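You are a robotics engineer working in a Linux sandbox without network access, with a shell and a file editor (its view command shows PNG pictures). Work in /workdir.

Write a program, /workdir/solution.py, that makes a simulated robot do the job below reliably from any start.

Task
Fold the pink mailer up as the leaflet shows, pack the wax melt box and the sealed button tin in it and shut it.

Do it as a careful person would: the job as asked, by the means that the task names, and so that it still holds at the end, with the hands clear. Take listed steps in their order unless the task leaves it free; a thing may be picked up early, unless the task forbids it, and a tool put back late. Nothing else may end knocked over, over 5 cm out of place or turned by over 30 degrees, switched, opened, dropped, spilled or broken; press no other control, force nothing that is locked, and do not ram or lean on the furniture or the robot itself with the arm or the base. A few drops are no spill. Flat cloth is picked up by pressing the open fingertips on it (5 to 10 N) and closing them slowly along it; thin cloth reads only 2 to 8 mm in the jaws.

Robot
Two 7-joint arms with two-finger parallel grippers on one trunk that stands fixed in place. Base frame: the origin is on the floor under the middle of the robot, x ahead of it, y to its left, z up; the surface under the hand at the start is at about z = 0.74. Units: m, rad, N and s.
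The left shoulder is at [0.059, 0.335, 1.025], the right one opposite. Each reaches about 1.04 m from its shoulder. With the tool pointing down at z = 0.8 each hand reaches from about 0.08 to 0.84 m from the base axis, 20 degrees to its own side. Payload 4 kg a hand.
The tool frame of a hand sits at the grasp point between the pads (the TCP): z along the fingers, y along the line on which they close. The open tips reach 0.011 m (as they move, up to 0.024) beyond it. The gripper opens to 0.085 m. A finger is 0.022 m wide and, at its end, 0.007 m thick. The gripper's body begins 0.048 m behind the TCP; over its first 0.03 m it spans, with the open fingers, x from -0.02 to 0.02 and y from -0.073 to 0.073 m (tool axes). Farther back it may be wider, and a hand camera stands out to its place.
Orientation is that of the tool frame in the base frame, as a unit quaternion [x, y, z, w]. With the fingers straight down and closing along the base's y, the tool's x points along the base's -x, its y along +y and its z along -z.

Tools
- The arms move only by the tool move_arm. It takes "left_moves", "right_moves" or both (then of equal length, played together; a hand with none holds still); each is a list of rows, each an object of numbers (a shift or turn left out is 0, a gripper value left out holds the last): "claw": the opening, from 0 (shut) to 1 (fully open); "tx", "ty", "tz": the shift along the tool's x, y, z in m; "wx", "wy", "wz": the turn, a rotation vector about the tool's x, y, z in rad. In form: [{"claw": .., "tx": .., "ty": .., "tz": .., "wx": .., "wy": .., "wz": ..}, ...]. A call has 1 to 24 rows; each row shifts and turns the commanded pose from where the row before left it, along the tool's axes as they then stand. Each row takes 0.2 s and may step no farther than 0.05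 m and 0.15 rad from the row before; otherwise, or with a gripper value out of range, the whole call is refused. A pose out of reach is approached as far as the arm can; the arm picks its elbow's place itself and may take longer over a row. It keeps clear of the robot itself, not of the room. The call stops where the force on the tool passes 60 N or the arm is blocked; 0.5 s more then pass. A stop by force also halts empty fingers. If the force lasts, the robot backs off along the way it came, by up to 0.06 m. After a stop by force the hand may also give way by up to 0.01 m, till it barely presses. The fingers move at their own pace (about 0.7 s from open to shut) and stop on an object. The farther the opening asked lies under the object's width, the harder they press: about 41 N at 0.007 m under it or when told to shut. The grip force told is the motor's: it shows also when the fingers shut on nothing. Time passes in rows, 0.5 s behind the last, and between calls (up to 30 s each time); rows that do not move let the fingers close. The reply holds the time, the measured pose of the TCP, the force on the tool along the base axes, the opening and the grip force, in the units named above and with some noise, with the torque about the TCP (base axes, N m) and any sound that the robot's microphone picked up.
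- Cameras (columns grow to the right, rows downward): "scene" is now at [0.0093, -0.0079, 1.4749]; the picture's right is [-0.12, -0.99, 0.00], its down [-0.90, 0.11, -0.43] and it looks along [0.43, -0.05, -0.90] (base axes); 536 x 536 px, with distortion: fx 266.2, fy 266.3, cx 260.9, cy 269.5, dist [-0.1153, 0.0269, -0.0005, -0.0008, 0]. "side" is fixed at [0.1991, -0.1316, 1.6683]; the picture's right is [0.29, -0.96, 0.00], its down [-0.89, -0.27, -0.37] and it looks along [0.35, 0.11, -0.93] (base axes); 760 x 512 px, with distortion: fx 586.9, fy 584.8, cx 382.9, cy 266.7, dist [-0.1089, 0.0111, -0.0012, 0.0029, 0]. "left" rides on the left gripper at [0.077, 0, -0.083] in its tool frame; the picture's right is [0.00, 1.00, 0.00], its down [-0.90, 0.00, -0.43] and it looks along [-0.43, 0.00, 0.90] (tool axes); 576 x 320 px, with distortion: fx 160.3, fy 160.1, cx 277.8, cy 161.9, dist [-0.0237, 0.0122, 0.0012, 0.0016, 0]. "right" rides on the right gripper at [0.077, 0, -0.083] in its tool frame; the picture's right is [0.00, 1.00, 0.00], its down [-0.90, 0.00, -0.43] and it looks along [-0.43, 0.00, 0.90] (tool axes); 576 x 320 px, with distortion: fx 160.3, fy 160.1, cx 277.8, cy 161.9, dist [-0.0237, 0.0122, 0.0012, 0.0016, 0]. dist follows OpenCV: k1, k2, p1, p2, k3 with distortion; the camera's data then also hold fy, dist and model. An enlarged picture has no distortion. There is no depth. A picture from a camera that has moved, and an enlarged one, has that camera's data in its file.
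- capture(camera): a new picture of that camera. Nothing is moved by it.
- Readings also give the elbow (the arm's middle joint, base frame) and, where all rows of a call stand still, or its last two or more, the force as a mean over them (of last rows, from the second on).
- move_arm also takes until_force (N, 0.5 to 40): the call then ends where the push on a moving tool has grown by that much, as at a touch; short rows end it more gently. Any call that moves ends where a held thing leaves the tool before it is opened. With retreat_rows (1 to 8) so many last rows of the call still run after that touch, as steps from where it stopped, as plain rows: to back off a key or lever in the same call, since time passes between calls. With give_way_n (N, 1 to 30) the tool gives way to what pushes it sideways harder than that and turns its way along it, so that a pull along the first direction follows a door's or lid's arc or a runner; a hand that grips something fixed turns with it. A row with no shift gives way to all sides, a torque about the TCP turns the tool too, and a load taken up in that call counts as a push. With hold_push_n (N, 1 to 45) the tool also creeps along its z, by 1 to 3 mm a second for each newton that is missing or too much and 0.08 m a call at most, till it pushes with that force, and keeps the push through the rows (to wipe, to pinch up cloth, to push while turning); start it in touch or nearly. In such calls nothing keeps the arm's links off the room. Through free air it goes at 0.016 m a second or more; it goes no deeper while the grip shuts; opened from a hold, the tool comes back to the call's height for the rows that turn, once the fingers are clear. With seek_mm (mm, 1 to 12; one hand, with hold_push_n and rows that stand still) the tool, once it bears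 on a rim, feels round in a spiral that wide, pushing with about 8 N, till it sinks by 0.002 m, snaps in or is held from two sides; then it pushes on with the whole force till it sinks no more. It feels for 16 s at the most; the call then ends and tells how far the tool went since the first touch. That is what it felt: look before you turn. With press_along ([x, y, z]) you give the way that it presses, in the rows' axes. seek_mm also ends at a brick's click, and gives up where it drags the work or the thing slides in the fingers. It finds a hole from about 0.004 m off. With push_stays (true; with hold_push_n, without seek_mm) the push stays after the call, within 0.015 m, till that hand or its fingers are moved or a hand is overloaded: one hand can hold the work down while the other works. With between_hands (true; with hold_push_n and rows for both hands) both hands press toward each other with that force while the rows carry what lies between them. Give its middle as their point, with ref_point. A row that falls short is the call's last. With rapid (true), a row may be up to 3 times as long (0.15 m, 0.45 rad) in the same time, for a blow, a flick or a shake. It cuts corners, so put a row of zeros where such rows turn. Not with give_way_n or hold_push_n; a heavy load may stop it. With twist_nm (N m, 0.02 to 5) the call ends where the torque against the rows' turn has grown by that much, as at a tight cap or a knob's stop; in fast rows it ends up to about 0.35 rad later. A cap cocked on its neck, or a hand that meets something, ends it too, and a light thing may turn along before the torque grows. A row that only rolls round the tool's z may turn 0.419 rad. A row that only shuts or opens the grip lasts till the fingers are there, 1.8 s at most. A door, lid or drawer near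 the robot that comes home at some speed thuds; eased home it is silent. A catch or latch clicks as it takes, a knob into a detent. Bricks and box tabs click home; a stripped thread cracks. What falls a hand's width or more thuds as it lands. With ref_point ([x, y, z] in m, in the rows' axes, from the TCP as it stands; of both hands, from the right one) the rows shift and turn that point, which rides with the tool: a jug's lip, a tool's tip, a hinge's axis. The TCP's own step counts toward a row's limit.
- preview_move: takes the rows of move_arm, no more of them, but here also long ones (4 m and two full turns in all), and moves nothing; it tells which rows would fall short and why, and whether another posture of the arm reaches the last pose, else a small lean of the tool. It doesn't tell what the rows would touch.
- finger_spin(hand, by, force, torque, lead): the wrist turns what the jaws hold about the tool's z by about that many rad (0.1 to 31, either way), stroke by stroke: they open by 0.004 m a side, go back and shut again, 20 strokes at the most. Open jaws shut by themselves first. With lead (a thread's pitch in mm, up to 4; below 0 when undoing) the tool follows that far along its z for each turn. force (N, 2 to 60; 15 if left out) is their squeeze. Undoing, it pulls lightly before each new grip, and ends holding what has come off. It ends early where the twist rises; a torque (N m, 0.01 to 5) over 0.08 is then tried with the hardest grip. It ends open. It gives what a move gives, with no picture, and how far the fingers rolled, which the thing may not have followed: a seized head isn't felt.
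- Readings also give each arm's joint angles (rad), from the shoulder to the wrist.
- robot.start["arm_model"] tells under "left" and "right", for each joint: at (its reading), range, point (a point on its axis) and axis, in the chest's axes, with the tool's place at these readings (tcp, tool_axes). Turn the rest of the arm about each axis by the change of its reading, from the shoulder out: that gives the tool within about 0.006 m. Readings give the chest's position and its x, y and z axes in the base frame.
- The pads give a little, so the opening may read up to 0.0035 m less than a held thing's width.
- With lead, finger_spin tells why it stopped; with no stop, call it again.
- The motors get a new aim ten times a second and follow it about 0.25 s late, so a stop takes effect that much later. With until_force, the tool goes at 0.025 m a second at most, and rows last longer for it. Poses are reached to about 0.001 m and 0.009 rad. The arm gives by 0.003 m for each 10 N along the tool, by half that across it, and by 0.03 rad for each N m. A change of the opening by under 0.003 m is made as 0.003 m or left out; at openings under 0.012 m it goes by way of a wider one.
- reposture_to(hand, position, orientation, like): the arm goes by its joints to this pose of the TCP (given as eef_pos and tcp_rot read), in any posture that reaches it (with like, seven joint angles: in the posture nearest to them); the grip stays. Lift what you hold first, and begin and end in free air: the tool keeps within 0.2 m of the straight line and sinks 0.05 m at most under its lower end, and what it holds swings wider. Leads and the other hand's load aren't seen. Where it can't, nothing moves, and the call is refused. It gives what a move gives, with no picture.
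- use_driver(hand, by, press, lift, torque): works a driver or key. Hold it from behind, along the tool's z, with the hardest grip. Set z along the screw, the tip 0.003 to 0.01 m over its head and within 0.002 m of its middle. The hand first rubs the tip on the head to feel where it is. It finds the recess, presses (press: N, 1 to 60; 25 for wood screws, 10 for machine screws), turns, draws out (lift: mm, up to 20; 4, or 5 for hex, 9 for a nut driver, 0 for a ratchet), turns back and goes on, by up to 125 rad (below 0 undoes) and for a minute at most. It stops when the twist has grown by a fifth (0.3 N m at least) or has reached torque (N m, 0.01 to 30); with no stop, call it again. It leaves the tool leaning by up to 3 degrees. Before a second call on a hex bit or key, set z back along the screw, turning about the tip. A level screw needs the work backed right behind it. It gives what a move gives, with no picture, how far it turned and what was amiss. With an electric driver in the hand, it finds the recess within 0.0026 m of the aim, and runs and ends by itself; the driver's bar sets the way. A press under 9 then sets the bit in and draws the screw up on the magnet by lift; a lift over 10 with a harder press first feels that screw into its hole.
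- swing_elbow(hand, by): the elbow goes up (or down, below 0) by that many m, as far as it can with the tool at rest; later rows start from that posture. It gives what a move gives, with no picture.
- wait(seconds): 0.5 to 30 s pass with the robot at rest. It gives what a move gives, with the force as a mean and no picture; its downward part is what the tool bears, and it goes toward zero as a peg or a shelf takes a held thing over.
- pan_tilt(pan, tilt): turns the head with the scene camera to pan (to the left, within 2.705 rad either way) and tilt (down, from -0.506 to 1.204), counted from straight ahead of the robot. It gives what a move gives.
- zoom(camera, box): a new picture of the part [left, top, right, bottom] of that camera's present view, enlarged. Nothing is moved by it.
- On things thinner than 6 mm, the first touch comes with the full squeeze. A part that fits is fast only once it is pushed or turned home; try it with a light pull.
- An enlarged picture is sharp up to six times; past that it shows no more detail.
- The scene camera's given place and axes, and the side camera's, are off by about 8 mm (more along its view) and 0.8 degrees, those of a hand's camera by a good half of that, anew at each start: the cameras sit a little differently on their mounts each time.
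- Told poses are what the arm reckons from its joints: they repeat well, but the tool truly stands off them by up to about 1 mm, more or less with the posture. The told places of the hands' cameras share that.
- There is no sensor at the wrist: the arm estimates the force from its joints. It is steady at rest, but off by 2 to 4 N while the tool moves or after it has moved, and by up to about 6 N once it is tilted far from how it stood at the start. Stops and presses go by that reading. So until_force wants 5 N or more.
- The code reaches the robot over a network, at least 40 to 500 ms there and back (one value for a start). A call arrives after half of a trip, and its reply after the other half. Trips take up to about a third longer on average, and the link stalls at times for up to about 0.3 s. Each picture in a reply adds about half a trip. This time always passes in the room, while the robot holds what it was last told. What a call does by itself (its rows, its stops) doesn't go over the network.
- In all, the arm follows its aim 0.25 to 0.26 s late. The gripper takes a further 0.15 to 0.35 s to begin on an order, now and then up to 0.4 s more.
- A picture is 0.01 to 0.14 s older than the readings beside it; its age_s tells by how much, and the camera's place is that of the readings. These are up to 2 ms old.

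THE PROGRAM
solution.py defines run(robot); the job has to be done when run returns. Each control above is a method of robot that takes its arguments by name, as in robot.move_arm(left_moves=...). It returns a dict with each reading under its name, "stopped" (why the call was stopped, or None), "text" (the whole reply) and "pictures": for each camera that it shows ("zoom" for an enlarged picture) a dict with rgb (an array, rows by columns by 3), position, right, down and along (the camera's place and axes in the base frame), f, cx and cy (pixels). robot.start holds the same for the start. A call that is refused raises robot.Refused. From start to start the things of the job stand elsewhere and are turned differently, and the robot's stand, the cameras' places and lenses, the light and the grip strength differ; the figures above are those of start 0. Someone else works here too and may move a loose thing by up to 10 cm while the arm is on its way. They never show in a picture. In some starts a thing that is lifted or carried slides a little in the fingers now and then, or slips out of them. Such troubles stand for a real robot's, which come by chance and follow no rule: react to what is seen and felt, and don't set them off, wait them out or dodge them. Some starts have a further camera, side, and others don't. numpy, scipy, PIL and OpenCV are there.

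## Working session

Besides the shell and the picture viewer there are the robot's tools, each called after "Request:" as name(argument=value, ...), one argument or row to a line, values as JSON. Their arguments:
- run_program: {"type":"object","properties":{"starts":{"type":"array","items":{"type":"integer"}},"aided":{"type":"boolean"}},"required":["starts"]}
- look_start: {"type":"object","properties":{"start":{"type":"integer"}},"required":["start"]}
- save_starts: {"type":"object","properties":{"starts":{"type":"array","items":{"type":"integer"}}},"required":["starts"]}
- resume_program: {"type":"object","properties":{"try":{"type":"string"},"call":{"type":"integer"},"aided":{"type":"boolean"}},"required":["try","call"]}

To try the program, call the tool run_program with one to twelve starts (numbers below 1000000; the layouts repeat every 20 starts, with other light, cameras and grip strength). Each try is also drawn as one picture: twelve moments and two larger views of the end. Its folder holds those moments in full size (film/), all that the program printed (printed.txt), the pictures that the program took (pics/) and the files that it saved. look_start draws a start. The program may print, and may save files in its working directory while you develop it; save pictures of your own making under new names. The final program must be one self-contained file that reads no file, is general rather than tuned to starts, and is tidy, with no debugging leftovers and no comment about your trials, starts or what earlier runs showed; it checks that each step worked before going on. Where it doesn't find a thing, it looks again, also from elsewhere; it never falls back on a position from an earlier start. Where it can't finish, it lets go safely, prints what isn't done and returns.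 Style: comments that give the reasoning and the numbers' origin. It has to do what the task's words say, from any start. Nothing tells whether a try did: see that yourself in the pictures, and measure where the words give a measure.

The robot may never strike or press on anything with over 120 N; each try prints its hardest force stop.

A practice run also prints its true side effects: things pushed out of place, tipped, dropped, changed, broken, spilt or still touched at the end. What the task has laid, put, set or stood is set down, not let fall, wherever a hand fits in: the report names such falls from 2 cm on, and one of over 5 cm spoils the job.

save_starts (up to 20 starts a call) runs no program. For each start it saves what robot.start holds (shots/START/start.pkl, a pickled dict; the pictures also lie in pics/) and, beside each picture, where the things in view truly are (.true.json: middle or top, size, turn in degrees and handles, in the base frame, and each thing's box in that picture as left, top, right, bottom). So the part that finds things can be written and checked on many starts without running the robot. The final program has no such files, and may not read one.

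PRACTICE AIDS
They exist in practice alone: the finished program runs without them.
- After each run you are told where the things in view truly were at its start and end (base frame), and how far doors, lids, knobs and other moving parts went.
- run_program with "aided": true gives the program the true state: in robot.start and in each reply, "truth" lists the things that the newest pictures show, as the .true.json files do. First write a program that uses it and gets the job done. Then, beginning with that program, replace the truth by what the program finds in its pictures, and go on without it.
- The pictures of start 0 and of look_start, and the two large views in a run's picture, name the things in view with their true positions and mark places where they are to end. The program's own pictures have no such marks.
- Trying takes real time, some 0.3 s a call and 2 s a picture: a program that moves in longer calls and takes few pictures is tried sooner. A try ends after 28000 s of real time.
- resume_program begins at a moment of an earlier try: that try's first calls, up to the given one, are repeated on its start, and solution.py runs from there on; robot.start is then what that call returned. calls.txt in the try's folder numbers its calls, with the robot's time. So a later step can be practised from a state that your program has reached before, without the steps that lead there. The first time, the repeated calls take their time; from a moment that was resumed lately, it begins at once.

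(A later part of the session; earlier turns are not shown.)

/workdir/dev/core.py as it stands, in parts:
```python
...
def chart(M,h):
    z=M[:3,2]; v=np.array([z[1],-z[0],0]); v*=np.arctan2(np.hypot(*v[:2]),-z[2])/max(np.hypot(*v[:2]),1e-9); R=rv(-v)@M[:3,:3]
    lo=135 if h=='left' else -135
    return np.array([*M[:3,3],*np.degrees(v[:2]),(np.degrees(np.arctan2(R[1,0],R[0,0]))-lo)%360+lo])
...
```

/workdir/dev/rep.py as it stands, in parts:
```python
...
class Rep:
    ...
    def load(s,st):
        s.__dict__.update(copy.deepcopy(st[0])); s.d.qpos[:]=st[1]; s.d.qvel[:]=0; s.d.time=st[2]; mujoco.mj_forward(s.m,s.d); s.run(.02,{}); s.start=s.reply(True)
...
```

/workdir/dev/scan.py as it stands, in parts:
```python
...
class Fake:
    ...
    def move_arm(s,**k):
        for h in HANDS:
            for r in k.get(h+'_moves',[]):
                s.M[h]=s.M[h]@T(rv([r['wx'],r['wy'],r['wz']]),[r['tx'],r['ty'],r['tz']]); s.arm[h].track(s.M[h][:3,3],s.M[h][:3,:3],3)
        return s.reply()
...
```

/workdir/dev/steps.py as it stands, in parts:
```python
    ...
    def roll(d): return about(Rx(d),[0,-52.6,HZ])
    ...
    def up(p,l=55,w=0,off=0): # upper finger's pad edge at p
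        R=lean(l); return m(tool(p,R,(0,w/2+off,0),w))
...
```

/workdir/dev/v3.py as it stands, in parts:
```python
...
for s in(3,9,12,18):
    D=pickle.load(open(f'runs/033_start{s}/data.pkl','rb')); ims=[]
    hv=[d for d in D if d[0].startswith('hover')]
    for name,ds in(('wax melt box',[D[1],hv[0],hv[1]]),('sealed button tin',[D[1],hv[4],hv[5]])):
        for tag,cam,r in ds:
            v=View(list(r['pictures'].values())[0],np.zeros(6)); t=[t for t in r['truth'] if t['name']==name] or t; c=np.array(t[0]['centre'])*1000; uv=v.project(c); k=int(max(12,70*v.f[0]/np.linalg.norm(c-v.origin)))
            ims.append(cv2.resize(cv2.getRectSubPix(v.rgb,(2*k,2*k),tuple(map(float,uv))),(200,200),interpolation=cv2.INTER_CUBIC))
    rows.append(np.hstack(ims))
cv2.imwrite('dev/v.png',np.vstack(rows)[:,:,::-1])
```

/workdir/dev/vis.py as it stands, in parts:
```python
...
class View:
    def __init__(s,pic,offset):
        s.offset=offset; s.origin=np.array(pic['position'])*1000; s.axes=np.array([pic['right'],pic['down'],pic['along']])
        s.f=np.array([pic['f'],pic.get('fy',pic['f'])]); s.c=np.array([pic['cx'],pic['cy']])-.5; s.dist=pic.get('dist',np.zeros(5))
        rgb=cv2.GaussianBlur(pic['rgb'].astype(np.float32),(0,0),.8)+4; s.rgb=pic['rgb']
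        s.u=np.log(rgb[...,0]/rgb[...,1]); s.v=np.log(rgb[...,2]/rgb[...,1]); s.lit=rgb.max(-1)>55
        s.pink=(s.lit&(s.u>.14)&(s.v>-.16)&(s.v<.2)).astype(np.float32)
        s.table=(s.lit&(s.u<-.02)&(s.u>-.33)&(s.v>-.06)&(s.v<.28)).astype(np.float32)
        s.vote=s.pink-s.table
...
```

```bash
cd /workdir && python3 - <<'E'
import pickle,json,glob,numpy as np
for s in range(20,40,3):
  for k in (s-20,s):
    th={}
    for f in glob.glob(f'shots/{k}/pics/*.true.json'):
        for t in json.load(open(f))['things']: th[t['name']]=t
    m=th['pink mailer']; print(k,m['centre'],m['yaw'],m['size'],th['wax melt box']['centre'],th['wax melt box']['size'])
E
sed -n 1,400p runs/032_start0/printed.txt | cut -c1-230 | tail -52
```

```text
0 [0.445, -0.039, 0.741] -104.0 [0.186, 0.105, 0.003] [0.638, 0.145, 0.748] [0.078, 0.036, 0.017]
20 [0.445, -0.039, 0.741] -104.0 [0.186, 0.105, 0.003] [0.638, 0.145, 0.748] [0.078, 0.036, 0.017]
3 [0.534, -0.122, 0.741] -59.0 [0.186, 0.105, 0.003] [0.531, 0.214, 0.748] [0.078, 0.036, 0.017]
23 [0.534, -0.122, 0.741] -59.0 [0.186, 0.105, 0.003] [0.531, 0.214, 0.748] [0.078, 0.036, 0.017]
6 [0.438, 0.03, 0.741] -75.0 [0.186, 0.105, 0.003] [0.508, 0.25, 0.748] [0.078, 0.036, 0.017]
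26 [0.438, 0.03, 0.741] -75.0 [0.186, 0.105, 0.003] [0.508, 0.25, 0.748] [0.078, 0.036, 0.017]
9 [0.468, -0.027, 0.741] 39.0 [0.186, 0.105, 0.003] [0.608, 0.234, 0.748] [0.078, 0.036, 0.017]
29 [0.468, -0.027, 0.741] 39.0 [0.186, 0.105, 0.003] [0.608, 0.234, 0.748] [0.078, 0.036, 0.017]
12 [0.364, -0.053, 0.741] -56.0 [0.186, 0.105, 0.003] [0.627, 0.231, 0.748] [0.078, 0.036, 0.017]
32 [0.364, -0.053, 0.741] -56.0 [0.186, 0.105, 0.003] [0.627, 0.231, 0.748] [0.078, 0.036, 0.017]
15 [0.528, 0.031, 0.741] -115.0 [0.186, 0.105, 0.003] [0.72, 0.203, 0.748] [0.078, 0.036, 0.017]
35 [0.528, 0.032, 0.741] -115.0 [0.186, 0.105, 0.003] [0.719, 0.203, 0.748] [0.078, 0.036, 0.017]
18 [0.457, 0.015, 0.741] -83.0 [0.186, 0.105, 0.003] [0.66, 0.242, 0.748] [0.078, 0.036, 0.017]
38 [0.457, 0.015, 0.741] -83.0 [0.186, 0.105, 0.003] [0.66, 0.242, 0.748] [0.078, 0.036, 0.017]
  M (0.1,0.4,1.0) -91.0  back=89 front=90 Lbe=90 Linner=98 Louter=90 Ltop=82 lid=-27 Rbe=90 Rfe=90 Rinner=99 Router=90 Rtop=80
[147 308s] packed
  M (-4.9,0.2,1.0) -92.0  Lbe=90 Linner=98 Louter=90 Ltop=82 Rbe=90 Rfe=90 Rinner=99 Router=90 Rtop=80
[150 314s] took r:(308,169,6.1) e(1.0,-0.2,0.1) F(-1.1,0.5,0.3) w47.6
  M (-4.9,0.2,1.0) -92.0  Lbe=90 Linner=98 Louter=90 Ltop=82 Rbe=90
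  STOP stopped in row 5 (right hand): the held thing left the tool; the commanded pose is now the measured one
[154 322s] set r:(19,3.8,7.8) e(-0.1,-0.1,-0.4) F(-1.2,-0.0,1.5) w44.9
  M (-4.9,0.2,1.0) -92.0  back=89 front=90 Lbe=90 Linner=98 Louter=90 Ltop=82 lid=-27 Rbe=90 Rfe=90 Rinner=99 Router=90 Rtop=80
[157 327s] packed
  M (-4.9,0.2,1.0) -92.0  Lbe=90 Linner=98 Louter=90 Ltop=82 Rbe=90 Rfe=90 Rinner=99 Router=90 Rtop=80
  M (0.3,0.3,1.0) -92.0  Lbe=90 Linner=98 Louter=90 Ltop=82 Rbe=90 Rfe=90 Rinner=99 Router=90 Rtop=80
[163 340s] wall held l:(-20,-52,30) e(-0.4,0.4,-0.1) F(-0.9,0.4,-1.4) w2.9
  M (0.3,0.3,2.0) -91.0  back=89 front=90 Lbe=90 Linner=98 Louter=90 Ltop=82 lid=-28 Rbe=90 Rfe=90 Rinner=99 Router=90 Rtop=81
[167 350s] flap held r:(49,111,181) e(-0.4,0.1,0.0) F(0.3,5.7,0.7) w2.9
  M (0.3,0.3,2.0) -91.0  back=90 front=90 Lbe=90 Linner=98 Louter=90 Ltop=82 lid=-26 Rfe=90 Rinner=99 Rtop=81
[169 355s] flap r:(50,72,160) e(0.3,0.3,0.2) F(1.1,4.9,7.1) w2.9
  M (0.3,0.3,2.0) -92.0  back=90 front=90 Lbe=90 Linner=98 Louter=90 Ltop=82 lid=-26 Rfe=90 Rinner=99 Rwing=-8 Rtop=81 flap=110
[173 361s] flap done
  M (0.3,0.3,2.0) -91.0  back=90 front=90 Lbe=90 Linner=98 Louter=90 Ltop=82 lid=-28 Rfe=90 Rinner=99 Router=90 Rtop=81
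[176 368s] wing r:(50,66,126) e(0.4,0.5,-0.6) F(2.7,4.5,3.5) w42.0
  M (0.3,1.3,2.0) -91.0  back=90 front=90 Lbe=90 Linner=98 Louter=90 Ltop=82 lid=-27 Rbe=90 Rinner=99 Rwing=131 Rtop=81 flap=58
[178 371s] wing r:(48,79,119) e(0.2,0.8,-0.8) F(1.2,4.1,1.6) w7.5
  M (0.3,0.3,2.0) -91.0  back=89 front=90 Lbe=90 Linner=98 Louter=90 Ltop=82 lid=-26 Rbe=90 Rinner=99 Rwing=172 Rtop=81 flap=58
[181 375s] wing done
  M (0.3,0.3,2.0) -92.0  back=90 front=90 Lbe=90 Linner=98 Louter=90 Ltop=82 lid=-27 Rfe=90 Rinner=99 Rwing=94 Router=90 Rtop=81
[188 390s] swapped l:(-137,-52,154) e(-0.4,0.3,0.2) F(-0.2,0.3,-1.0) w49.7 r:(19,-52,28) e(-0.8,0.6,-1.6) F(-1.4,1.9,2.1) w2.9
  M (0.3,0.3,2.0) -92.0  back=90 front=90 Linner=98 Louter=90 Ltop=82 lid=-27 Rbe=90 Rfe=90 Rinner=99 Rwing=94 Router=90 Rtop=81
[192 401s] wing l:(-50,66,127) e(0.3,0.5,0.2) F(-2.5,1.1,-3.3) w41.6
  M (1.3,0.4,2.0) -92.0  back=91 front=90 Lbe=90 Lwing=131 Ltop=82 lid=-27 Rbe=90 Rfe=90 Rinner=99 Router=90 Rtop=81 flap=58
[194 403s] wing l:(-48,79,120) e(-0.1,1.4,-0.4) F(-2.0,-1.2,-1.8) w7.2
  M (0.3,0.3,2.0) -92.0  back=90 front=90 Lbe=90 Lwing=172 Ltop=82 lid=-27 Rbe=90 Rfe=90 Rinner=99 Router=90 Rtop=81 flap=58
[197 407s] wing done
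  M (0.3,0.3,2.0) -92.0  back=90 front=90 Linner=98 Lwing=94 Louter=90 Ltop=82 Rbe=90 Rfe=90 Rinner=99 Rwing=94 Router=90 Rtop=81
[200 412s] steady l:(-88,1.0,78) e(0.6,0.9,15) F(-3.5,3.2,27) w70.5
  M (1.3,0.4,2.0) -92.0  back=90 front=90 Lbe=90 Linner=93 Lwing=94 Louter=90 Ltop=88 Rbe=90 Rfe=90 Rinner=99 Router=90 Rtop=81
[205 424s] behind r:(4.1,121,187) e(-0.7,0.0,-0.0) F(-0.7,2.1,1.0) w49.7
  M (1.3,0.4,1.0) -92.0  back=90 front=90 Lbe=90 Linner=92 Lwing=94 Louter=90 Ltop=89 lid=-27 Rinner=99 Rwing=94 Rtop=81 flap=58
[207 428s] lid r:(4.6,-12,147) e(-0.1,0.4,0.3) F(-0.7,2.2,3.5) w49.7
  M (1.3,0.4,1.0) -92.0  back=91 front=90 Lbe=90 Linner=92 Lwing=94 Louter=90 Ltop=89 lid=33 Rinner=99 Rwing=94 Rtop=81 flap=70
[209 432s] flap in r:(4.4,-6.9,105) e(-0.3,-1.0,1.4) F(-1.2,-1.4,5.3) w47.6
  M (1.3,0.4,1.0) -92.0  back=91 front=90 Lbe=90 Linner=92 Lwing=94 Louter=90 Ltop=89 lid=44 Rinner=99 Rwing=94 Rtop=81 flap=121
[211 434s] tip in r:(4.9,-14,83) e(0.2,0.7,0.7) F(0.2,4.6,3.3) w48.4
  M (1.3,0.4,1.0) -92.0  back=91 front=90 Lbe=90 Linner=92 Lwing=94 Louter=90 Ltop=89 lid=61 Rinner=99 Rwing=94 Rtop=81 flap=124
[213 437s] open r:(5.3,-27,86) e(0.6,2.4,1.2) F(0.0,6.5,4.7) w72.4
  M (1.4,-0.6,1.0) -92.0  front=90 Lbe=90 Linner=92 Lwing=94 Louter=90 Ltop=89 lid=59 Rfe=90 Rinner=99 Rwing=94 Rtop=81 flap=107
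[215 440s] down r:(5.0,-39,73) e(0.3,1.7,1.9) F(0.5,5.0,5.8) w72.4
  M (1.4,-0.6,1.0) -92.0  front=89 Lbe=90 Linner=92 Lwing=94 Louter=90 Ltop=89 lid=86 Rfe=90 Rinner=99 Rwing=94 Rtop=81 flap=94
[217 441s] press r:(4.8,-39,68) e(0.1,1.7,3.5) F(0.5,3.7,8.8) w72.4
  M (1.4,-0.6,1.0) -92.0  front=89 Lbe=90 Linner=92 Lwing=94 Louter=90 Ltop=89 lid=91 Rfe=90 Rinner=99 Rwing=94 Rtop=81 flap=88
[219 444s] up r:(4.7,-41,172) e(0.0,-0.3,0.2) F(1.1,2.7,-0.1) w72.0
  M (1.4,-0.6,1.0) -92.0  back=91 front=89 Lbe=90 Linner=92 Lwing=94 Louter=90 Ltop=89 lid=91 Rfe=90 Rwing=94 Rtop=81 flap=88
  M (1.4,-0.6,1.0) -92.0  front=89 Lbe=90 Linner=91 Lwing=94 Louter=90 Ltop=89 lid=91 Rfe=90 Rinner=99 Rwing=94 Rtop=81 flap=88
```

```bash
cd /workdir && grep -h ">>" runs/033*/printed.txt runs/02[6-9]*/printed.txt runs/03[0-2]*/printed.txt | cut -c1-260 | sort | uniq -c | sort -rn | head -12; grep -h "STOP" runs/0[23]*/printed.txt | sed 's/row [0-9]*/row N/' | cut -c1-200 | sort | uniq -c | sort -rn | head; grep -h -i "allow" -r runs/*/printed.txt | head -3 | cut -c1-400
```

```text
      2   >> right hand out of reach, approached as far as the arm can: row 4 (row 4: joint 4 at its end (1 is at the shoulder); short by 0.035 m and 0.0 rad)
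      2   >> heard: click, click
      1   >> right hand out of reach, approached as far as the arm can: row 7 (row 7: joint 6, 7 at its end (1 is at the shoulder); short by 0.005 m and 0.0 rad)
      1   >> right hand out of reach, approached as far as the arm can: row 7 (row 7: joint 6, 7 at its end (1 is at the shoulder); short by 0.003 m and 0.052 rad)
      1   >> right hand out of reach, approached as far as the arm can: row 3 (row 3: joint 6, 7 at its end (1 is at the shoulder); short by 0.006 m and 0.0 rad)
      1   >> right hand out of reach, approached as far as the arm can: row 2 (row 2: joint 6, 7 at its end (1 is at the shoulder); short by 0.044 m and 0.0 rad)
      1   >> right hand out of reach, approached as far as the arm can: row 2 (row 2: joint 6, 7 at its end (1 is at the shoulder); short by 0.011 m and 0.0 rad)
      1   >> right hand out of reach, approached as far as the arm can: row 2 (row 2: joint 6, 7 at its end (1 is at the shoulder); short by 0.007 m and 0.07 rad)
      1   >> right hand out of reach, approached as far as the arm can: row 2 (row 2: joint 6, 7 at its end (1 is at the shoulder); short by 0.004 m and 0.035 rad)
      1   >> right hand out of reach, approached as far as the arm can: row 11 (row 11: joint 6, 7 at its end (1 is at the shoulder); short by 0.004 m and 0.07 rad)
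      1   >> right hand out of reach, approached as far as the arm can: row 10 (row 10: joint 4 at its end (1 is at the shoulder); short by 0.022 m and 0.0 rad)
      1   >> right hand out of reach, approached as far as the arm can: row 1 (row 1: joint 6, 7 at its end (1 is at the shoulder); short by 0.014 m and 0.105 rad)
      4   STOP stopped in row N (right hand): the held thing left the tool; the commanded pose is now the measured one
      1   STOP stopped in row N (left hand): the held thing left the tool; the commanded pose is now the measured one
  >> left joints allow a turn about the tool's z of: [1.047, -6.283] | right joints allow a turn about the tool's z of: [6.283, -2.269]
left joints allow a turn about the tool's z of: [1.047, -6.283]
right joints allow a turn about the tool's z of: [6.283, -2.269]
```

```bash
mkdir -p /workdir/src && cd /workdir/src && cat > a_geo.py <<'E'
"""Fold the pink mailer, pack the wax melt box and the button tin in it, and shut it.

Lengths are in mm and angles in degrees. Poses are 4 x 4 matrices. Most are given in the mailer's
frame: the origin is on the table under the middle of its floor, x runs to the right, y toward
the lid, z up. A hand is named by its side, +1 or -1; the arms are mirror images, so a move is
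written for the right hand and mirrored for the left.
"""
import cv2
import numpy as np
from scipy.optimize import least_squares
from scipy.spatial.transform import Rotation

RIGHT, LEFT = 1, -1
HAND = {RIGHT: 'right', LEFT: 'left'}
TABLE = 740.0  # height of the table top, from the robot's description
inv = np.linalg.inv


class Failed(Exception):
    """A step did not have the effect that it should have had."""


# ---------------------------------------------------------------- geometry

def sin(angle):
    return np.sin(np.radians(angle))


def cos(angle):
    return np.cos(np.radians(angle))


def wrap(angle, low=-180, period=360):
    return (angle - low) % period + low


def rot(x=0, y=0, z=0):
    """Rotation matrix of a rotation vector."""
    return cv2.Rodrigues(np.radians([x, y, z]))[0]


def pose(point=(0, 0, 0), rotation=np.eye(3)):
    matrix = np.eye(4)
    matrix[:3, :3], matrix[:3, 3] = rotation, point
    return matrix


def shift(x=0, y=0, z=0):
    return pose((x, y, z))


def about(rotation, point):
    """The motion that turns everything about a point."""
    return pose(np.asarray(point, float) - rotation @ point, rotation)


def apply(matrix, points):
    return np.asarray(points, float) @ matrix[:3, :3].T + matrix[:3, 3]


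def frame(place):
    """The frame of a thing that lies on the table at (x, y, yaw), in the base frame."""
    return pose((place[0], place[1], TABLE), rot(z=place[2]))


def span(start, end, step):
    """Even steps from just after start up to end."""
    return np.linspace(start, end, max(1, int(np.ceil(abs(end - start) / step))) + 1)[1:]


def down(azimuth, lean=0):
    """Fingers down, the hand's camera toward the azimuth, the wrist leaning out toward +x.

    At -90 the camera is on the robot's side and the jaws close along x; at 180 they close along y.
    """
    return rot(y=lean) @ rot(z=azimuth) @ np.diag([1., -1, -1])


def tip_reach(opening):
    """How far the tips stand beyond the TCP: they swing on 57.5 mm links, from 11 mm when open."""
    return np.sqrt(57.5 ** 2 - (opening / 2 - 5.6) ** 2) - 33


def tips(point, rotation, opening=0, offset=(0, 0, 0)):
    """The TCP pose that puts the middle between the tips, plus an offset in tool axes, at a point."""
    return pose(point - rotation @ (np.array([0, 0, tip_reach(opening)]) + offset), rotation)


def mirror(matrix, side):
    return matrix if side == RIGHT else np.diag([-1., 1, 1, 1]) @ matrix @ np.diag([1., -1, 1, 1])


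# ---------------------------------------------------------------- the blank

CARD = 2.7  # thickness; the creases hinge in the middle of it
MID = CARD / 2
FRONT, BACK, LID, FLAP = -52.6, 52.6, 117.6, 218.9  # y of the cross creases in the flat blank
WALL = 65  # height of the walls


def blank_panels():
    """For each panel, as measured on the flat blank: parent, a point on the crease, its axis, outline."""
    def band(x, near, far):
        return [(-x, near), (x, near), (x, far), (-x, far)]

    def both_halves(half):
        return half + [(-x, y) for x, y in reversed(half)]

    panels = {
        'floor': (None, (0, 0), (0, 0), band(93.3, FRONT, BACK)),
        'front': ('floor', (0, FRONT), (-1, 0),
                  both_halves([(90, FRONT), (90, -117.5), (11, -117.5), (8, -109.5), (1, -106.5)])),
        'back': ('floor', (0, BACK), (1, 0), band(90, BACK, LID)),
        'lid': ('back', (0, LID), (1, 0), band(82, LID, FLAP)),
        'flap': ('lid', (0, FLAP), (1, 0), both_halves([(76.5, FLAP), (76.5, 258), (72, 269), (60, 277)])),
    }
    ear = np.array([(89.9, 55.8), (133, 55.8), (137, 59), (137, 100), (113, 114), (89.9, 115.5)])
    tabbed = [(165, 49), (227, 46.5), (227, 38), (230, 35), (230, 19), (227, 16)]
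    for side, hand in HAND.items():
        for name, parent, crease, outline in (
                ('front ear', 'front', 89.9, ear * (1, -1)),
                ('back ear', 'back', 89.9, ear),
                ('outer', 'floor', 93.3, [(93.3, -53), (158.3, -53), (158.3, 53), (93.3, 53)]),
                ('top', f'{hand} outer', 158.3, [(158.3, -49), (165, -49), (165, 49), (158.3, 49)]),
                ('inner', f'{hand} top', 165, tabbed + [(x, -y) for x, y in reversed(tabbed)]),
                ('wing', 'lid', 82, [(82, 120), (100, 125), (114, 135), (136, 163), (136, 192), (82, 212)])):
            panels[f'{hand} {name}'] = (parent, (side * crease, 0), (0, -side), np.array(outline) * (side, 1))
    return panels


PANELS = blank_panels()


def panel_frames(folds):
    """Where each panel of the flat blank has been carried to by the given crease angles."""
    frames = {None: np.eye(4)}
    for name, (parent, crease, axis, _) in PANELS.items():
        frames[name] = frames[parent] @ about(rot(*np.multiply(axis, folds.get(name, 0))), [*crease, MID])
    del frames[None]
    return frames


def along_outline(outline, step):
    """Evenly spaced points on a closed outline, and the direction in which it runs at each."""
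    points, directions = [], []
    for start, end in zip(np.array(outline), np.roll(outline, -1, 0)):
        length = np.linalg.norm(end - start)
        count = max(1, round(length / step))
        points.append(start + np.outer((np.arange(count) + .5) / count, end - start))
        directions.append(np.tile((end - start) / length, (count, 1)))
    return np.vstack(points), np.vstack(directions)


def at_height(points, z):
    return np.c_[points, np.full(len(points), z)]


def panel_points(folds, step=12, inset=0):
    """Points round all panels, drawn in toward each panel's middle by the share inset."""
    points = []
    for name, matrix in panel_frames(folds).items():
        rim = along_outline(PANELS[name][3], step)[0]
        points.append(apply(matrix, at_height(rim + inset * (rim.mean(0) - rim), MID)))
    return np.vstack(points)

E
cat > b_arms.py <<'E'

# ---------------------------------------------------------------- moving

class Slipped(Failed):
    """What a hand carried has left its fingers."""


def to_chart(matrix, side):
    """Position, lean and azimuth of a base frame pose.

    Straight lines in these numbers never roll the wrist through the end of its range, which lies
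    45 degrees from the posture with the camera toward the robot.
    """
    z = matrix[:3, 2]
    level = np.hypot(*z[:2])
    lean = np.array([z[1], -z[0]]) * np.degrees(np.arctan2(level, -z[2])) / max(level, 1e-9)
    upright = rot(*-lean) @ matrix[:3, :3]
    return np.array([*matrix[:3, 3], *lean, wrap(np.degrees(np.arctan2(upright[1, 0], upright[0, 0])), -135 * side)])


def from_chart(chart):
    return pose(chart[:3], rot(*chart[3:5]) @ down(chart[5]))


def row_between(start, end):
    step = inv(start) @ end
    values = (*step[:3, 3] / 1000, *Rotation.from_matrix(step[:3, :3]).as_rotvec())
    return {key: round(float(value), 8) for key, value in zip(('tx', 'ty', 'tz', 'wx', 'wy', 'wz'), values)}


class Arms:
    """Turns paths of poses, given in self.frame, into the relative rows of move_arm."""

    def __init__(self, robot):
        self.robot, self.reading, self.frame = robot, robot.start, np.eye(4)
        self.command = {side: self.measured(side) for side in HAND}
        self.claw = {side: None for side in HAND}
        self.clicks = 0

    def measured(self, side):
        return pose(np.multiply(self.reading[f'{HAND[side]}_eef_pos'], 1000),
                    Rotation.from_quat(self.reading[f'{HAND[side]}_tcp_rot']).as_matrix())

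    def aim(self, side):
        return inv(self.frame) @ self.command[side]

    def opening(self, side):
        return self.reading[f'{HAND[side]}_opening'] * 1000

    def force(self, side):
        return self.frame[:3, :3].T @ self.reading[f'{HAND[side]}_ft_force']

    def note(self, reading):
        self.reading = reading
        self.clicks += sum(line.count('click') for line in reading['text'].splitlines() if line.startswith('heard'))

    def wait(self, seconds):
        self.note(self.robot.wait(seconds=seconds))

    def reposture(self, side):
        """Elbow out and wrist in the middle of its range: all paths below are laid out from this posture."""
        self.note(self.robot.reposture_to(hand=HAND[side], position=[.43, -.3 * side, 1.02], orientation=[0, 1, 0, 0],
                                          like=[-.45, .45, -.9, 1.6, .4, 1.25, 2.6]))
        self.command[side] = self.measured(side)

    def rows(self, waypoints, step, turn):
        """The rows of one call, the poses where they end, and how many waypoints are behind each row."""
        here = {side: self.command[side] for side in waypoints[0]}
        rows, passed = {side: [] for side in here}, [0]
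        for index, waypoint in enumerate(waypoints):
            start = {side: to_chart(here[side], side) for side in here}
            change = {side: to_chart(waypoint[side], side) - start[side] for side in here}
            length = max(max(np.linalg.norm(d[:3]) / step, (np.hypot(*d[3:5]) + abs(d[5])) / turn)
                         for d in change.values())
            count = max(1, int(np.ceil(length - 1e-6)))
            for k in range(1, count + 1):
                if len(passed) > 24:
                    return rows, here, passed
                passed.append(index + (k == count))
                for side in here:
                    there = from_chart(start[side] + change[side] * k / count)
                    rows[side].append(row_between(here[side], there))
                    here[side] = there
        return rows, here, passed

    def go(self, paths, grip=None, step=45, turn=8.4, dwell=0, touch=None, carrying=False):
        """Move each hand of paths through its poses, together. True if the move ended at a touch.

        grip gives openings, which are ordered with the first row; step and turn limit a row; dwell
        adds rows at rest; touch is the force that ends the move.
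        """
        paths = {side: path if isinstance(path, list) else [path] for side, path in paths.items()}
        count = max(map(len, paths.values())) + dwell
        waypoints = [{side: self.frame @ path[min(i, len(path) - 1)] for side, path in paths.items()}
                     for i in range(count)]
        setbacks = 0
        while waypoints:
            rows, ends, passed = self.rows(waypoints, step, turn)
            for side, opening in (grip or {}).items():
                if opening != self.claw[side]:
                    self.claw[side] = opening
                    rows[side][0]['claw'] = float(np.clip(opening / 85, 0, 1))
            options = {'until_force': touch} if touch else {}
            self.note(self.robot.move_arm(**{f'{HAND[side]}_moves': rows[side] for side in rows}, **options))
            stop, short = self.reading['stopped'], 'out of reach' in self.reading['text']
            self.command.update({side: self.measured(side) for side in rows} if stop or short else ends)
            if not stop and not short:
                waypoints = waypoints[passed[-1]:]
                continue
            setbacks += 1
            if not stop:
                # Rows are relative: after one that fell short, the last waypoint is aimed at anew.
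                waypoints = waypoints[min(passed[-1], len(waypoints) - 1):]
            elif 'left the tool' in stop:
                if carrying:
                    raise Slipped('it slipped out of the fingers')
                # Card that merely lay between the fingers is reported in this way, too.
                waypoints = waypoints[passed[int(stop.split('row ')[1].split()[0]) - 1]:]
                self.claw.update({side: None for side in grip or {}})
            elif touch and 'as much as was asked' in stop:
                return True
            else:
                raise Failed(stop)
            if setbacks > 3:
                raise Failed('a pose is out of reach')
        return False

    def grip(self, side, opening):
        self.go({side: self.aim(side)}, grip={side: opening})

    def back_out(self, side, distance):
        self.go({side: self.aim(side) @ shift(z=-distance)})

E
cat > c_vis.py <<'E'

# ---------------------------------------------------------------- seeing

def sample(image, pixels):
    """Values of an image at an array of (column, row) positions; 0 outside it."""
    flat = np.asarray(pixels, np.float32).reshape(-1, 2)
    count = len(flat)
    grid = np.pad(flat, ((0, 1024 - count % 1024), (0, 0))).reshape(-1, 1024, 2)
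    values = cv2.remap(np.asarray(image, np.float32), grid[..., 0], grid[..., 1], cv2.INTER_LINEAR)
    return values.ravel()[:count].reshape(np.shape(pixels)[:-1])


def fill(image, outline, value=1):
    cv2.fillPoly(image, [np.round(np.multiply(outline, 16)).astype(np.int32)], value, shift=4)


def disc(radius):
    return cv2.getStructuringElement(cv2.MORPH_ELLIPSE, (2 * radius + 1,) * 2)


RIMS = [along_outline(panel[3], 5) for panel in PANELS.values()]
RIM_PANEL = np.concatenate([np.full(len(rim[0]), i) for i, rim in enumerate(RIMS)])
RIM_POINTS, RIM_DIRECTIONS = (np.vstack(part) for part in zip(*RIMS))
# Corners and points between them, since the lenses bend straight edges.
OUTLINES = [np.linspace(panel[3], np.roll(panel[3], -1, 0), 3, endpoint=False, axis=1).reshape(-1, 2)
            for panel in PANELS.values()]


def folded(points, panels, place, folds):
    """Points of the flat blank, each on the panel of that index, in the base frame."""
    matrices = (frame(place) @ np.array(list(panel_frames(folds).values())))[panels]
    return np.einsum('nij,nj->ni', matrices[:, :3, :3], points) + matrices[:, :3, 3]


class View:
    """A picture, sorted by colour, with the means to project into it."""

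    def __init__(self, picture, error, limbs=()):
        self.error = error  # the camera's offset on its mount: a shift and a turn, in its own axes
        self.origin = np.multiply(picture['position'], 1000)
        self.axes = np.array([picture['right'], picture['down'], picture['along']])
        self.focal = np.array([picture['f'], picture.get('fy', picture['f'])])
        self.centre = np.array([picture['cx'], picture['cy']]) - .5
        self.lens = picture.get('dist', np.zeros(5))
        # Ratios to green stay the same in light and shade. Measured logarithms, as (red, blue):
        # card (0.19..0.36, -0.07..0.08), table (-0.2..-0.07, -0.02..0.14), wood (over 0.1, under -0.25).
        rgb = cv2.GaussianBlur(picture['rgb'].astype(np.float32), (0, 0), .8) + 4
        self.red, blue = np.log(rgb[..., 0] / rgb[..., 1]), np.log(rgb[..., 2] / rgb[..., 1])
        lit = rgb.max(-1) > 55
        self.card = lit & (self.red > .14) & (blue > -.16) & (blue < .2)
        self.table = lit & (self.red < -.02) & (self.red > -.33) & (blue > -.06) & (blue < .28)
        self.colours = {'teal': lit & (self.red < -.35) & (blue < .2), 'purple': lit & (self.red > .03) & (blue > .24)}
        behind = self.table | lit & ((self.red < .07) | (blue < -.25))
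        # +1 on card, -1 on what is surely not card, 0 where one can't tell or an arm may hide it.
        self.vote = self.card.astype(np.float32) - behind
        for point, radius in limbs:
            depth = (point - self.origin) @ self.axes[2]
            if depth > 2 * radius:
                cv2.circle(self.vote, tuple(map(int, self.project(point))), int(radius * self.focal[0] / depth), 0, -1)
        self.vote[self.card] = 1
        self.vote[self.table] = -1

    def project(self, points):
        local = ((points - self.origin) @ self.axes.T - self.error[:3]) @ rot(*self.error[3:])
        x, y = np.moveaxis(np.clip(local[..., :2] / np.maximum(local[..., 2:], 1), -3, 3), -1, 0)
        k1, k2, p1, p2, _ = self.lens
        r2 = x * x + y * y
        gain = 1 + k1 * r2 + k2 * r2 * r2
        return np.stack([x * gain + 2 * p1 * x * y + p2 * (r2 + 2 * x * x),
                         y * gain + p1 * (r2 + 2 * y * y) + 2 * p2 * x * y], -1) * self.focal + self.centre

    def silhouette(self, place, folds):
        image = np.zeros(self.red.shape, np.uint8)
        for outline, matrix in zip(OUTLINES, panel_frames(folds).values()):
            for z in (0, CARD):
                fill(image, self.project(apply(frame(place) @ matrix, at_height(outline, z))))
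        return image

    def agreement(self, place, folds):
        """Card less background inside the model's silhouette, in square mm at the mailer."""
        pixel = np.linalg.norm(frame(place)[:3, 3] - self.origin) / self.focal[0]
        return float((self.silhouette(place, folds) * self.vote).sum()) * pixel ** 2

    def edges(self, place, folds, reach):
        """Rim points on the model's silhouette, their panels, the card's edge next to each, its normal."""
        low, high = at_height(RIM_POINTS, 0), at_height(RIM_POINTS, CARD)
        pixels, upper, ahead = (self.project(folded(points, RIM_PANEL, place, folds))
                                for points in (low, high, low + at_height(RIM_DIRECTIONS, 0)))
        normals = (ahead - pixels)[:, ::-1] * (1, -1)
        normals /= np.maximum(np.linalg.norm(normals, axis=1, keepdims=True), 1e-6)
        model = self.silhouette(place, folds)
        normals[sample(model, pixels + 3 * normals) > sample(model, pixels - 3 * normals)] *= -1
        outer = (((upper - pixels) * normals).sum(1) > 0)[:, None]
        points, pixels = np.where(outer, high, low), np.where(outer, upper, pixels)
        on_rim = ((sample(model, pixels + 2 * normals) + sample(model, pixels + 5 * normals) < .1)
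                  & (sample(model, pixels - 2 * normals) > .9))
        # The edge is where the colour is half way between card 3 pixels inside and table 3 outside.
        steps = np.arange(-reach - 3, reach + 3.1, .5)
        line = pixels[:, None] + steps[:, None] * normals[:, None]
        red = sample(self.red, line)
        half = (red[:, :-13] + red[:, 13:]) / 2
        before, after = red[:, 6:-7] - half, red[:, 7:-6] - half
        is_edge = ((sample(self.card, line)[:, :-13] > .9) & (sample(self.table, line)[:, 13:] > .9)
                   & (before > 0) & (after <= 0))
        distance = np.where(is_edge, steps[6:-7] + .5 * before / np.maximum(before - after, 1e-6), 99)
        distance = distance[np.arange(len(distance)), np.abs(distance).argmin(1)]
        good = on_rim & (distance < 99)
        return points[good], RIM_PANEL[good], (pixels + distance[:, None] * normals)[good], normals[good]


def search_mailer(view, place, folds, reach, turn):
    """The place within reach and turn of the given one that lays most of the model on card, and that share."""
    points = panel_points(folds, 30, .12)
    best = (place, -1)
    for reach, turn, step in ((reach, turn, 20), (15, 6, 5)):
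        centre = best[0]
        steps = np.arange(-reach, reach + 1, step)
        shifts = at_height(np.stack(np.meshgrid(steps, steps), -1).reshape(-1, 2), 0)
        for yaw in np.arange(-turn, turn + .1, step * .4):
            pixels = view.project(apply(frame(centre + (0, 0, yaw)), points) + shifts[:, None])
            scores = sample(view.vote, pixels).mean(1)
            if scores.max() > best[1]:
                best = (centre + (*shifts[scores.argmax(), :2], yaw), scores.max())
    return best


def scan_fold(views, place, folds, name, angles):
    """Of the angles at which a crease fits the pictures about equally well, the nearest to the expected one."""
    scores = np.array([sum(view.agreement(place, {**folds, name: angle}) for view in views) for angle in angles])
    # Leaving the expected angle has to be paid for, with 2 square mm a degree.
    return angles[(scores - 2 * np.abs(angles - folds.get(name, 0))).argmax()]


def fit_mailer(views, place, folds, loose=(), errors=()):
    """Fit the place, the loose creases and the cameras' errors to the card's edges.

    Returns the place, the folds and the share of edge points within 1.5 pixels of the model.
    """
    def unpack(x):
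        for error, values in zip(errors, x[3 + len(loose):].reshape(-1, 6)):
            error[:] = values
        return x[:3], {**folds, **dict(zip(loose, x[3:]))}

    def misses(x):
        model = unpack(x)
        return np.concatenate([((view.project(folded(points, panels, *model)) - pixels) * normals).sum(1)
                               for view, (points, panels, pixels, normals) in zip(views, edges)])

    def residuals(x):
        miss = misses(x)
        return np.r_[miss / (1 + (3 * miss / reach) ** 2) ** .25, (x - expected) / doubt]

    x = np.concatenate([place, [folds.get(name, 0) for name in loose], *errors])
    expected = np.r_[x[:3 + len(loose)], np.zeros(6 * len(errors))]
    # The cameras' errors are of the size that the robot's description gives.
    doubt = np.array([10, 10, 5] + [5] * len(loose) + [5, 5, 5, .5, .5, .5] * len(errors))
    for reach in (12, 6, 3):
        edges = [view.edges(*unpack(x), reach) for view in views]
        x = least_squares(residuals, x, x_scale='jac', max_nfev=12).x
    return *unpack(x), int((np.abs(misses(x)) < 1.5).sum())


class Item:
    """A thing to be packed: its measured size, and the part of it that shows its colour."""
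    HEIGHT = 17

    def __init__(self, name, colour, width, length):
        self.name, self.colour, self.width, self.length, self.place = name, colour, width, length, None
        self.is_round = width == length
        if self.is_round:  # the tin's label, 41 mm across, on its top
            self.corners = np.array([(20.5 * cos(a), 20.5 * sin(a), self.HEIGHT) for a in range(0, 360, 10)])
        else:
            self.corners = np.array([(x * length / 2, y * width / 2, z)
                                     for x in (-1, 1) for y in (-1, 1) for z in (0, self.HEIGHT)])

    def footprint(self, place):
        if self.is_round:
            return np.array([place[:2] + self.width / 2 * np.array([cos(a), sin(a)]) for a in range(0, 360, 30)])
        rim = along_outline(np.array([(-1, -1), (1, -1), (1, 1), (-1, 1)]) * (self.length / 2, self.width / 2), 9)[0]
        return apply(frame(place), at_height(rim, 0))[:, :2]

    def find(self, view, centre, reach, floor=0):
        """Its place (x, y, yaw) in the base frame within reach of the centre, or None."""
        cell = max(1, reach / 300)
        steps = np.arange(-reach, reach, cell)
        grid = np.stack(np.meshgrid(steps + centre[0], steps + centre[1]), -1)
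        top = TABLE + floor + self.HEIGHT
        # The picture is laid out on the plane of the item's top, where sizes are true.
        mask = sample(view.colours[self.colour], view.project(np.dstack([grid, np.full(grid.shape[:2], top)]))) > .5
        mask = cv2.morphologyEx(mask.astype(np.uint8), cv2.MORPH_CLOSE, disc(int(5 / cell)))
        directions = np.array([(cos(a), sin(a)) for a in range(0, 360, 15)])

        def extents(x):
            corners = apply(frame(x[:3]), self.corners + (0, 0, floor))
            rays = corners - view.origin
            seen = view.origin[:2] + rays[:, :2] * (top - view.origin[2]) / rays[:, 2:]
            return (seen @ directions.T).max(0) + x[3]  # x[3]: blur makes the patch larger or smaller all round

        best, least = None, 2.5
        for contour in cv2.findContours(mask, cv2.RETR_EXTERNAL, cv2.CHAIN_APPROX_SIMPLE)[0]:
            hull = cv2.convexHull(grid[contour[:, 0, 1], contour[:, 0, 0]].astype(np.float32))[:, 0]
            if cv2.contourArea(hull) < .3 * self.width * self.length:
                continue
            middle, (first, second), yaw = cv2.minAreaRect(hull)
            found = (hull @ directions.T).max(0)
            fit = least_squares(lambda x: np.r_[extents(x) - found, 2 * x[3]], [*middle, yaw + 90 * (first < second), 0])
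            misfit = np.sqrt(np.mean(fit.fun ** 2))
            if misfit < least:
                best, least = fit.x[:3], misfit
        return best


class Room:
    """A map of the table: how far each point is from what stands on it, apart from the job's things."""
    CELL = 4
    CORNER = np.array([100, -600])

    def __init__(self, view, own_points):
        x, y = np.meshgrid(np.arange(225) * self.CELL + self.CORNER[0], np.arange(300) * self.CELL + self.CORNER[1])
        bare = (sample(view.table, view.project(np.dstack([x, y, np.full(x.shape, TABLE)]))) > .5).astype(np.uint8)
        bare = cv2.morphologyEx(bare, cv2.MORPH_OPEN, disc(2))
        _, labels, stats, _ = cv2.connectedComponentsWithStats(bare)
        large = np.isin(labels, 1 + np.flatnonzero(stats[1:, cv2.CC_STAT_AREA] > 300))
        # The table's edges run along the base axes. The blank may hang over its front and right ones.
        self.front = x[0, (large.sum(0) > 15).argmax()]
        self.right = y[(large.sum(1) > 15).argmax(), 0]
        own = np.zeros_like(bare)
        for column, row in np.round(self.cells(own_points)).astype(int):
            cv2.circle(own, (column, row), 3, 1, -1)
        own = cv2.morphologyEx(own, cv2.MORPH_CLOSE, disc(14))
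        free = large | (own > 0) | (x < self.front + 12) | (y < self.right + 12)
        free = cv2.morphologyEx(free.astype(np.uint8), cv2.MORPH_CLOSE, disc(2))
        self.distance = self.CELL * (cv2.distanceTransform(free, cv2.DIST_L2, 5)
                                     - cv2.distanceTransform(1 - free, cv2.DIST_L2, 5))

    def cells(self, points):
        return (np.asarray(points)[..., :2] - self.CORNER) / self.CELL

    def clearance(self, points):
        return sample(self.distance, self.cells(points))

    def nearest_free(self, place, points):
        """The nearest place, turned alike, where the points are clear and the floor panel is on the table."""
        steps = np.arange(-150, 151, 5)
        shifts = np.stack(np.meshgrid(steps, steps), -1).reshape(-1, 2)
        clear = self.clearance(apply(frame(place), points)[:, :2] + shifts[:, None]).min(1)
        lacking = np.maximum(0, 14 - clear) + np.maximum(0, self.front + 85 - place[0] - shifts[:, 0])
        # Giving way toward the robot is preferred to giving way sideways.
        return place + (*shifts[(20 * lacking + np.hypot(shifts[:, 0], 2 * shifts[:, 1])).argmin()], 0)

E
cat > ../dev/v4.py <<'E'
import pickle,time,sys,glob,json
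for f in('a_geo','b_arms','c_vis'): exec(open(f'src/{f}.py').read())
np.set_printoptions(precision=1,suppress=True,linewidth=200)
items=[Item('wax melt box','purple',36,78),Item('sealed button tin','teal',48,48)]
def tp(r,n):
    t=[t for t in r['truth'] if t['name']==n]; return np.array([*np.array(t[0]['centre'][:2])*1000,t[0]['yaw']]) if t else None
ims=[]
for s in(3,4,9,12,16,18):
    D=pickle.load(open(f'runs/033_start{s}/data.pkl','rb')); E={c:np.zeros(6) for c in('scene','left','right')}
    V=lambda d:View(list(d[2]['pictures'].values())[0],E[d[1]])
    t0=time.time(); z=V(D[1]); p,sc=search_mailer(z,np.array([450,0,-90.]),{},200,180); t1=time.time()
    vs=[z]+[V(d) for d in D[2:6]]; p1,_,n=fit_mailer(vs[:1],p,{}); p2,_,n=fit_mailer(vs,p1,{},errors=list(E.values())); p2,_,n=fit_mailer(vs,p2,{},errors=list(E.values())); t2=time.time()
    o=f'{s} {sc:.2f} {p2-tp(D[1][2],"pink mailer")} n{n} t{t1-t0:.1f},{t2-t1:.1f}'
    for it in items: it.place=it.find(z,(560,0),480); o+=f' {it.name[:3]} {it.place-tp(D[1][2],it.name) if it.place is not None else None}'
    print(o)
    for k,d in enumerate([d for d in D if d[0].startswith('hover')]):
        it=items[k//4]; t=tp(d[2],it.name)
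        if t is None: print('   no truth',end=''); continue
        f=it.find(V(d),t[:2]+20,150); print('  ',None if f is None else np.r_[(f-t)[:2],wrap((f-t)[2],-90,180)*(k<4)],end='')
    print()
    R=Room(z,np.vstack([apply(frame(p2),panel_points({}))[:,:2]]+[i.footprint(i.place) for i in items]))
    g=R.nearest_free(np.array([440,0,-90.]),panel_points({},20)); print('   room',R.front,R.right,g)
    im=np.dstack([(R.distance>0)*120+(R.distance>14)*100]*3).astype(np.uint8)
    for c in R.cells(apply(frame(g),panel_points({},4))).astype(int): im[c[1],c[0]]=(0,0,255)
    ims.append(im.transpose(1,0,2)[::-1,::-1])
cv2.imwrite('dev/v.png',np.vstack([np.hstack(ims[:3]),np.hstack(ims[3:])]))
E
cd .. && python3 dev/v4.py
```

```text
3 0.81 [-1.  -0.5  0.1] n1390 t0.4,2.1 wax [  0.7  -2.  178. ] sea [-0.2  1.3 96. ]
   [-1.9 -0.5  0.1]   [-2.3 -0.7  0.1]   [-1.6 -0.4  0.1]   [-1.9 -0.7  0.3]   [-0.2  0.  -0. ]   [-0.6 -0.3  0. ]   [-0.8  0.  -0. ]   [-1.7  0.1 -0. ]
   room 312 -416 [440.   0. -90.]
4 0.80 [-0.1  0.5 -0.1] n1423 t0.3,1.4 wax None sea [ -4.1   1.1 239.3]
   None   None   None   [-0.8 -1.3 -0.6]   [-0.5  1.1 -0. ]   [-1.2  1.7 -0. ]   [-0.4  1.1  0. ]   [-0.8  1.3 -0. ]Traceback (most recent call last):
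  File "/workdir/dev/v4.py", line 21, in <module>
    R=Room(z,np.vstack([apply(frame(p2),panel_points({}))[:,:2]]+[i.footprint(i.place) for i in items]))
                                                                  ~~~~~~~~~~~^^^^^^^^^
  File "<string>", line 180, in footprint
  File "<string>", line 63, in frame
TypeError: 'NoneType' object is not subscriptable
```

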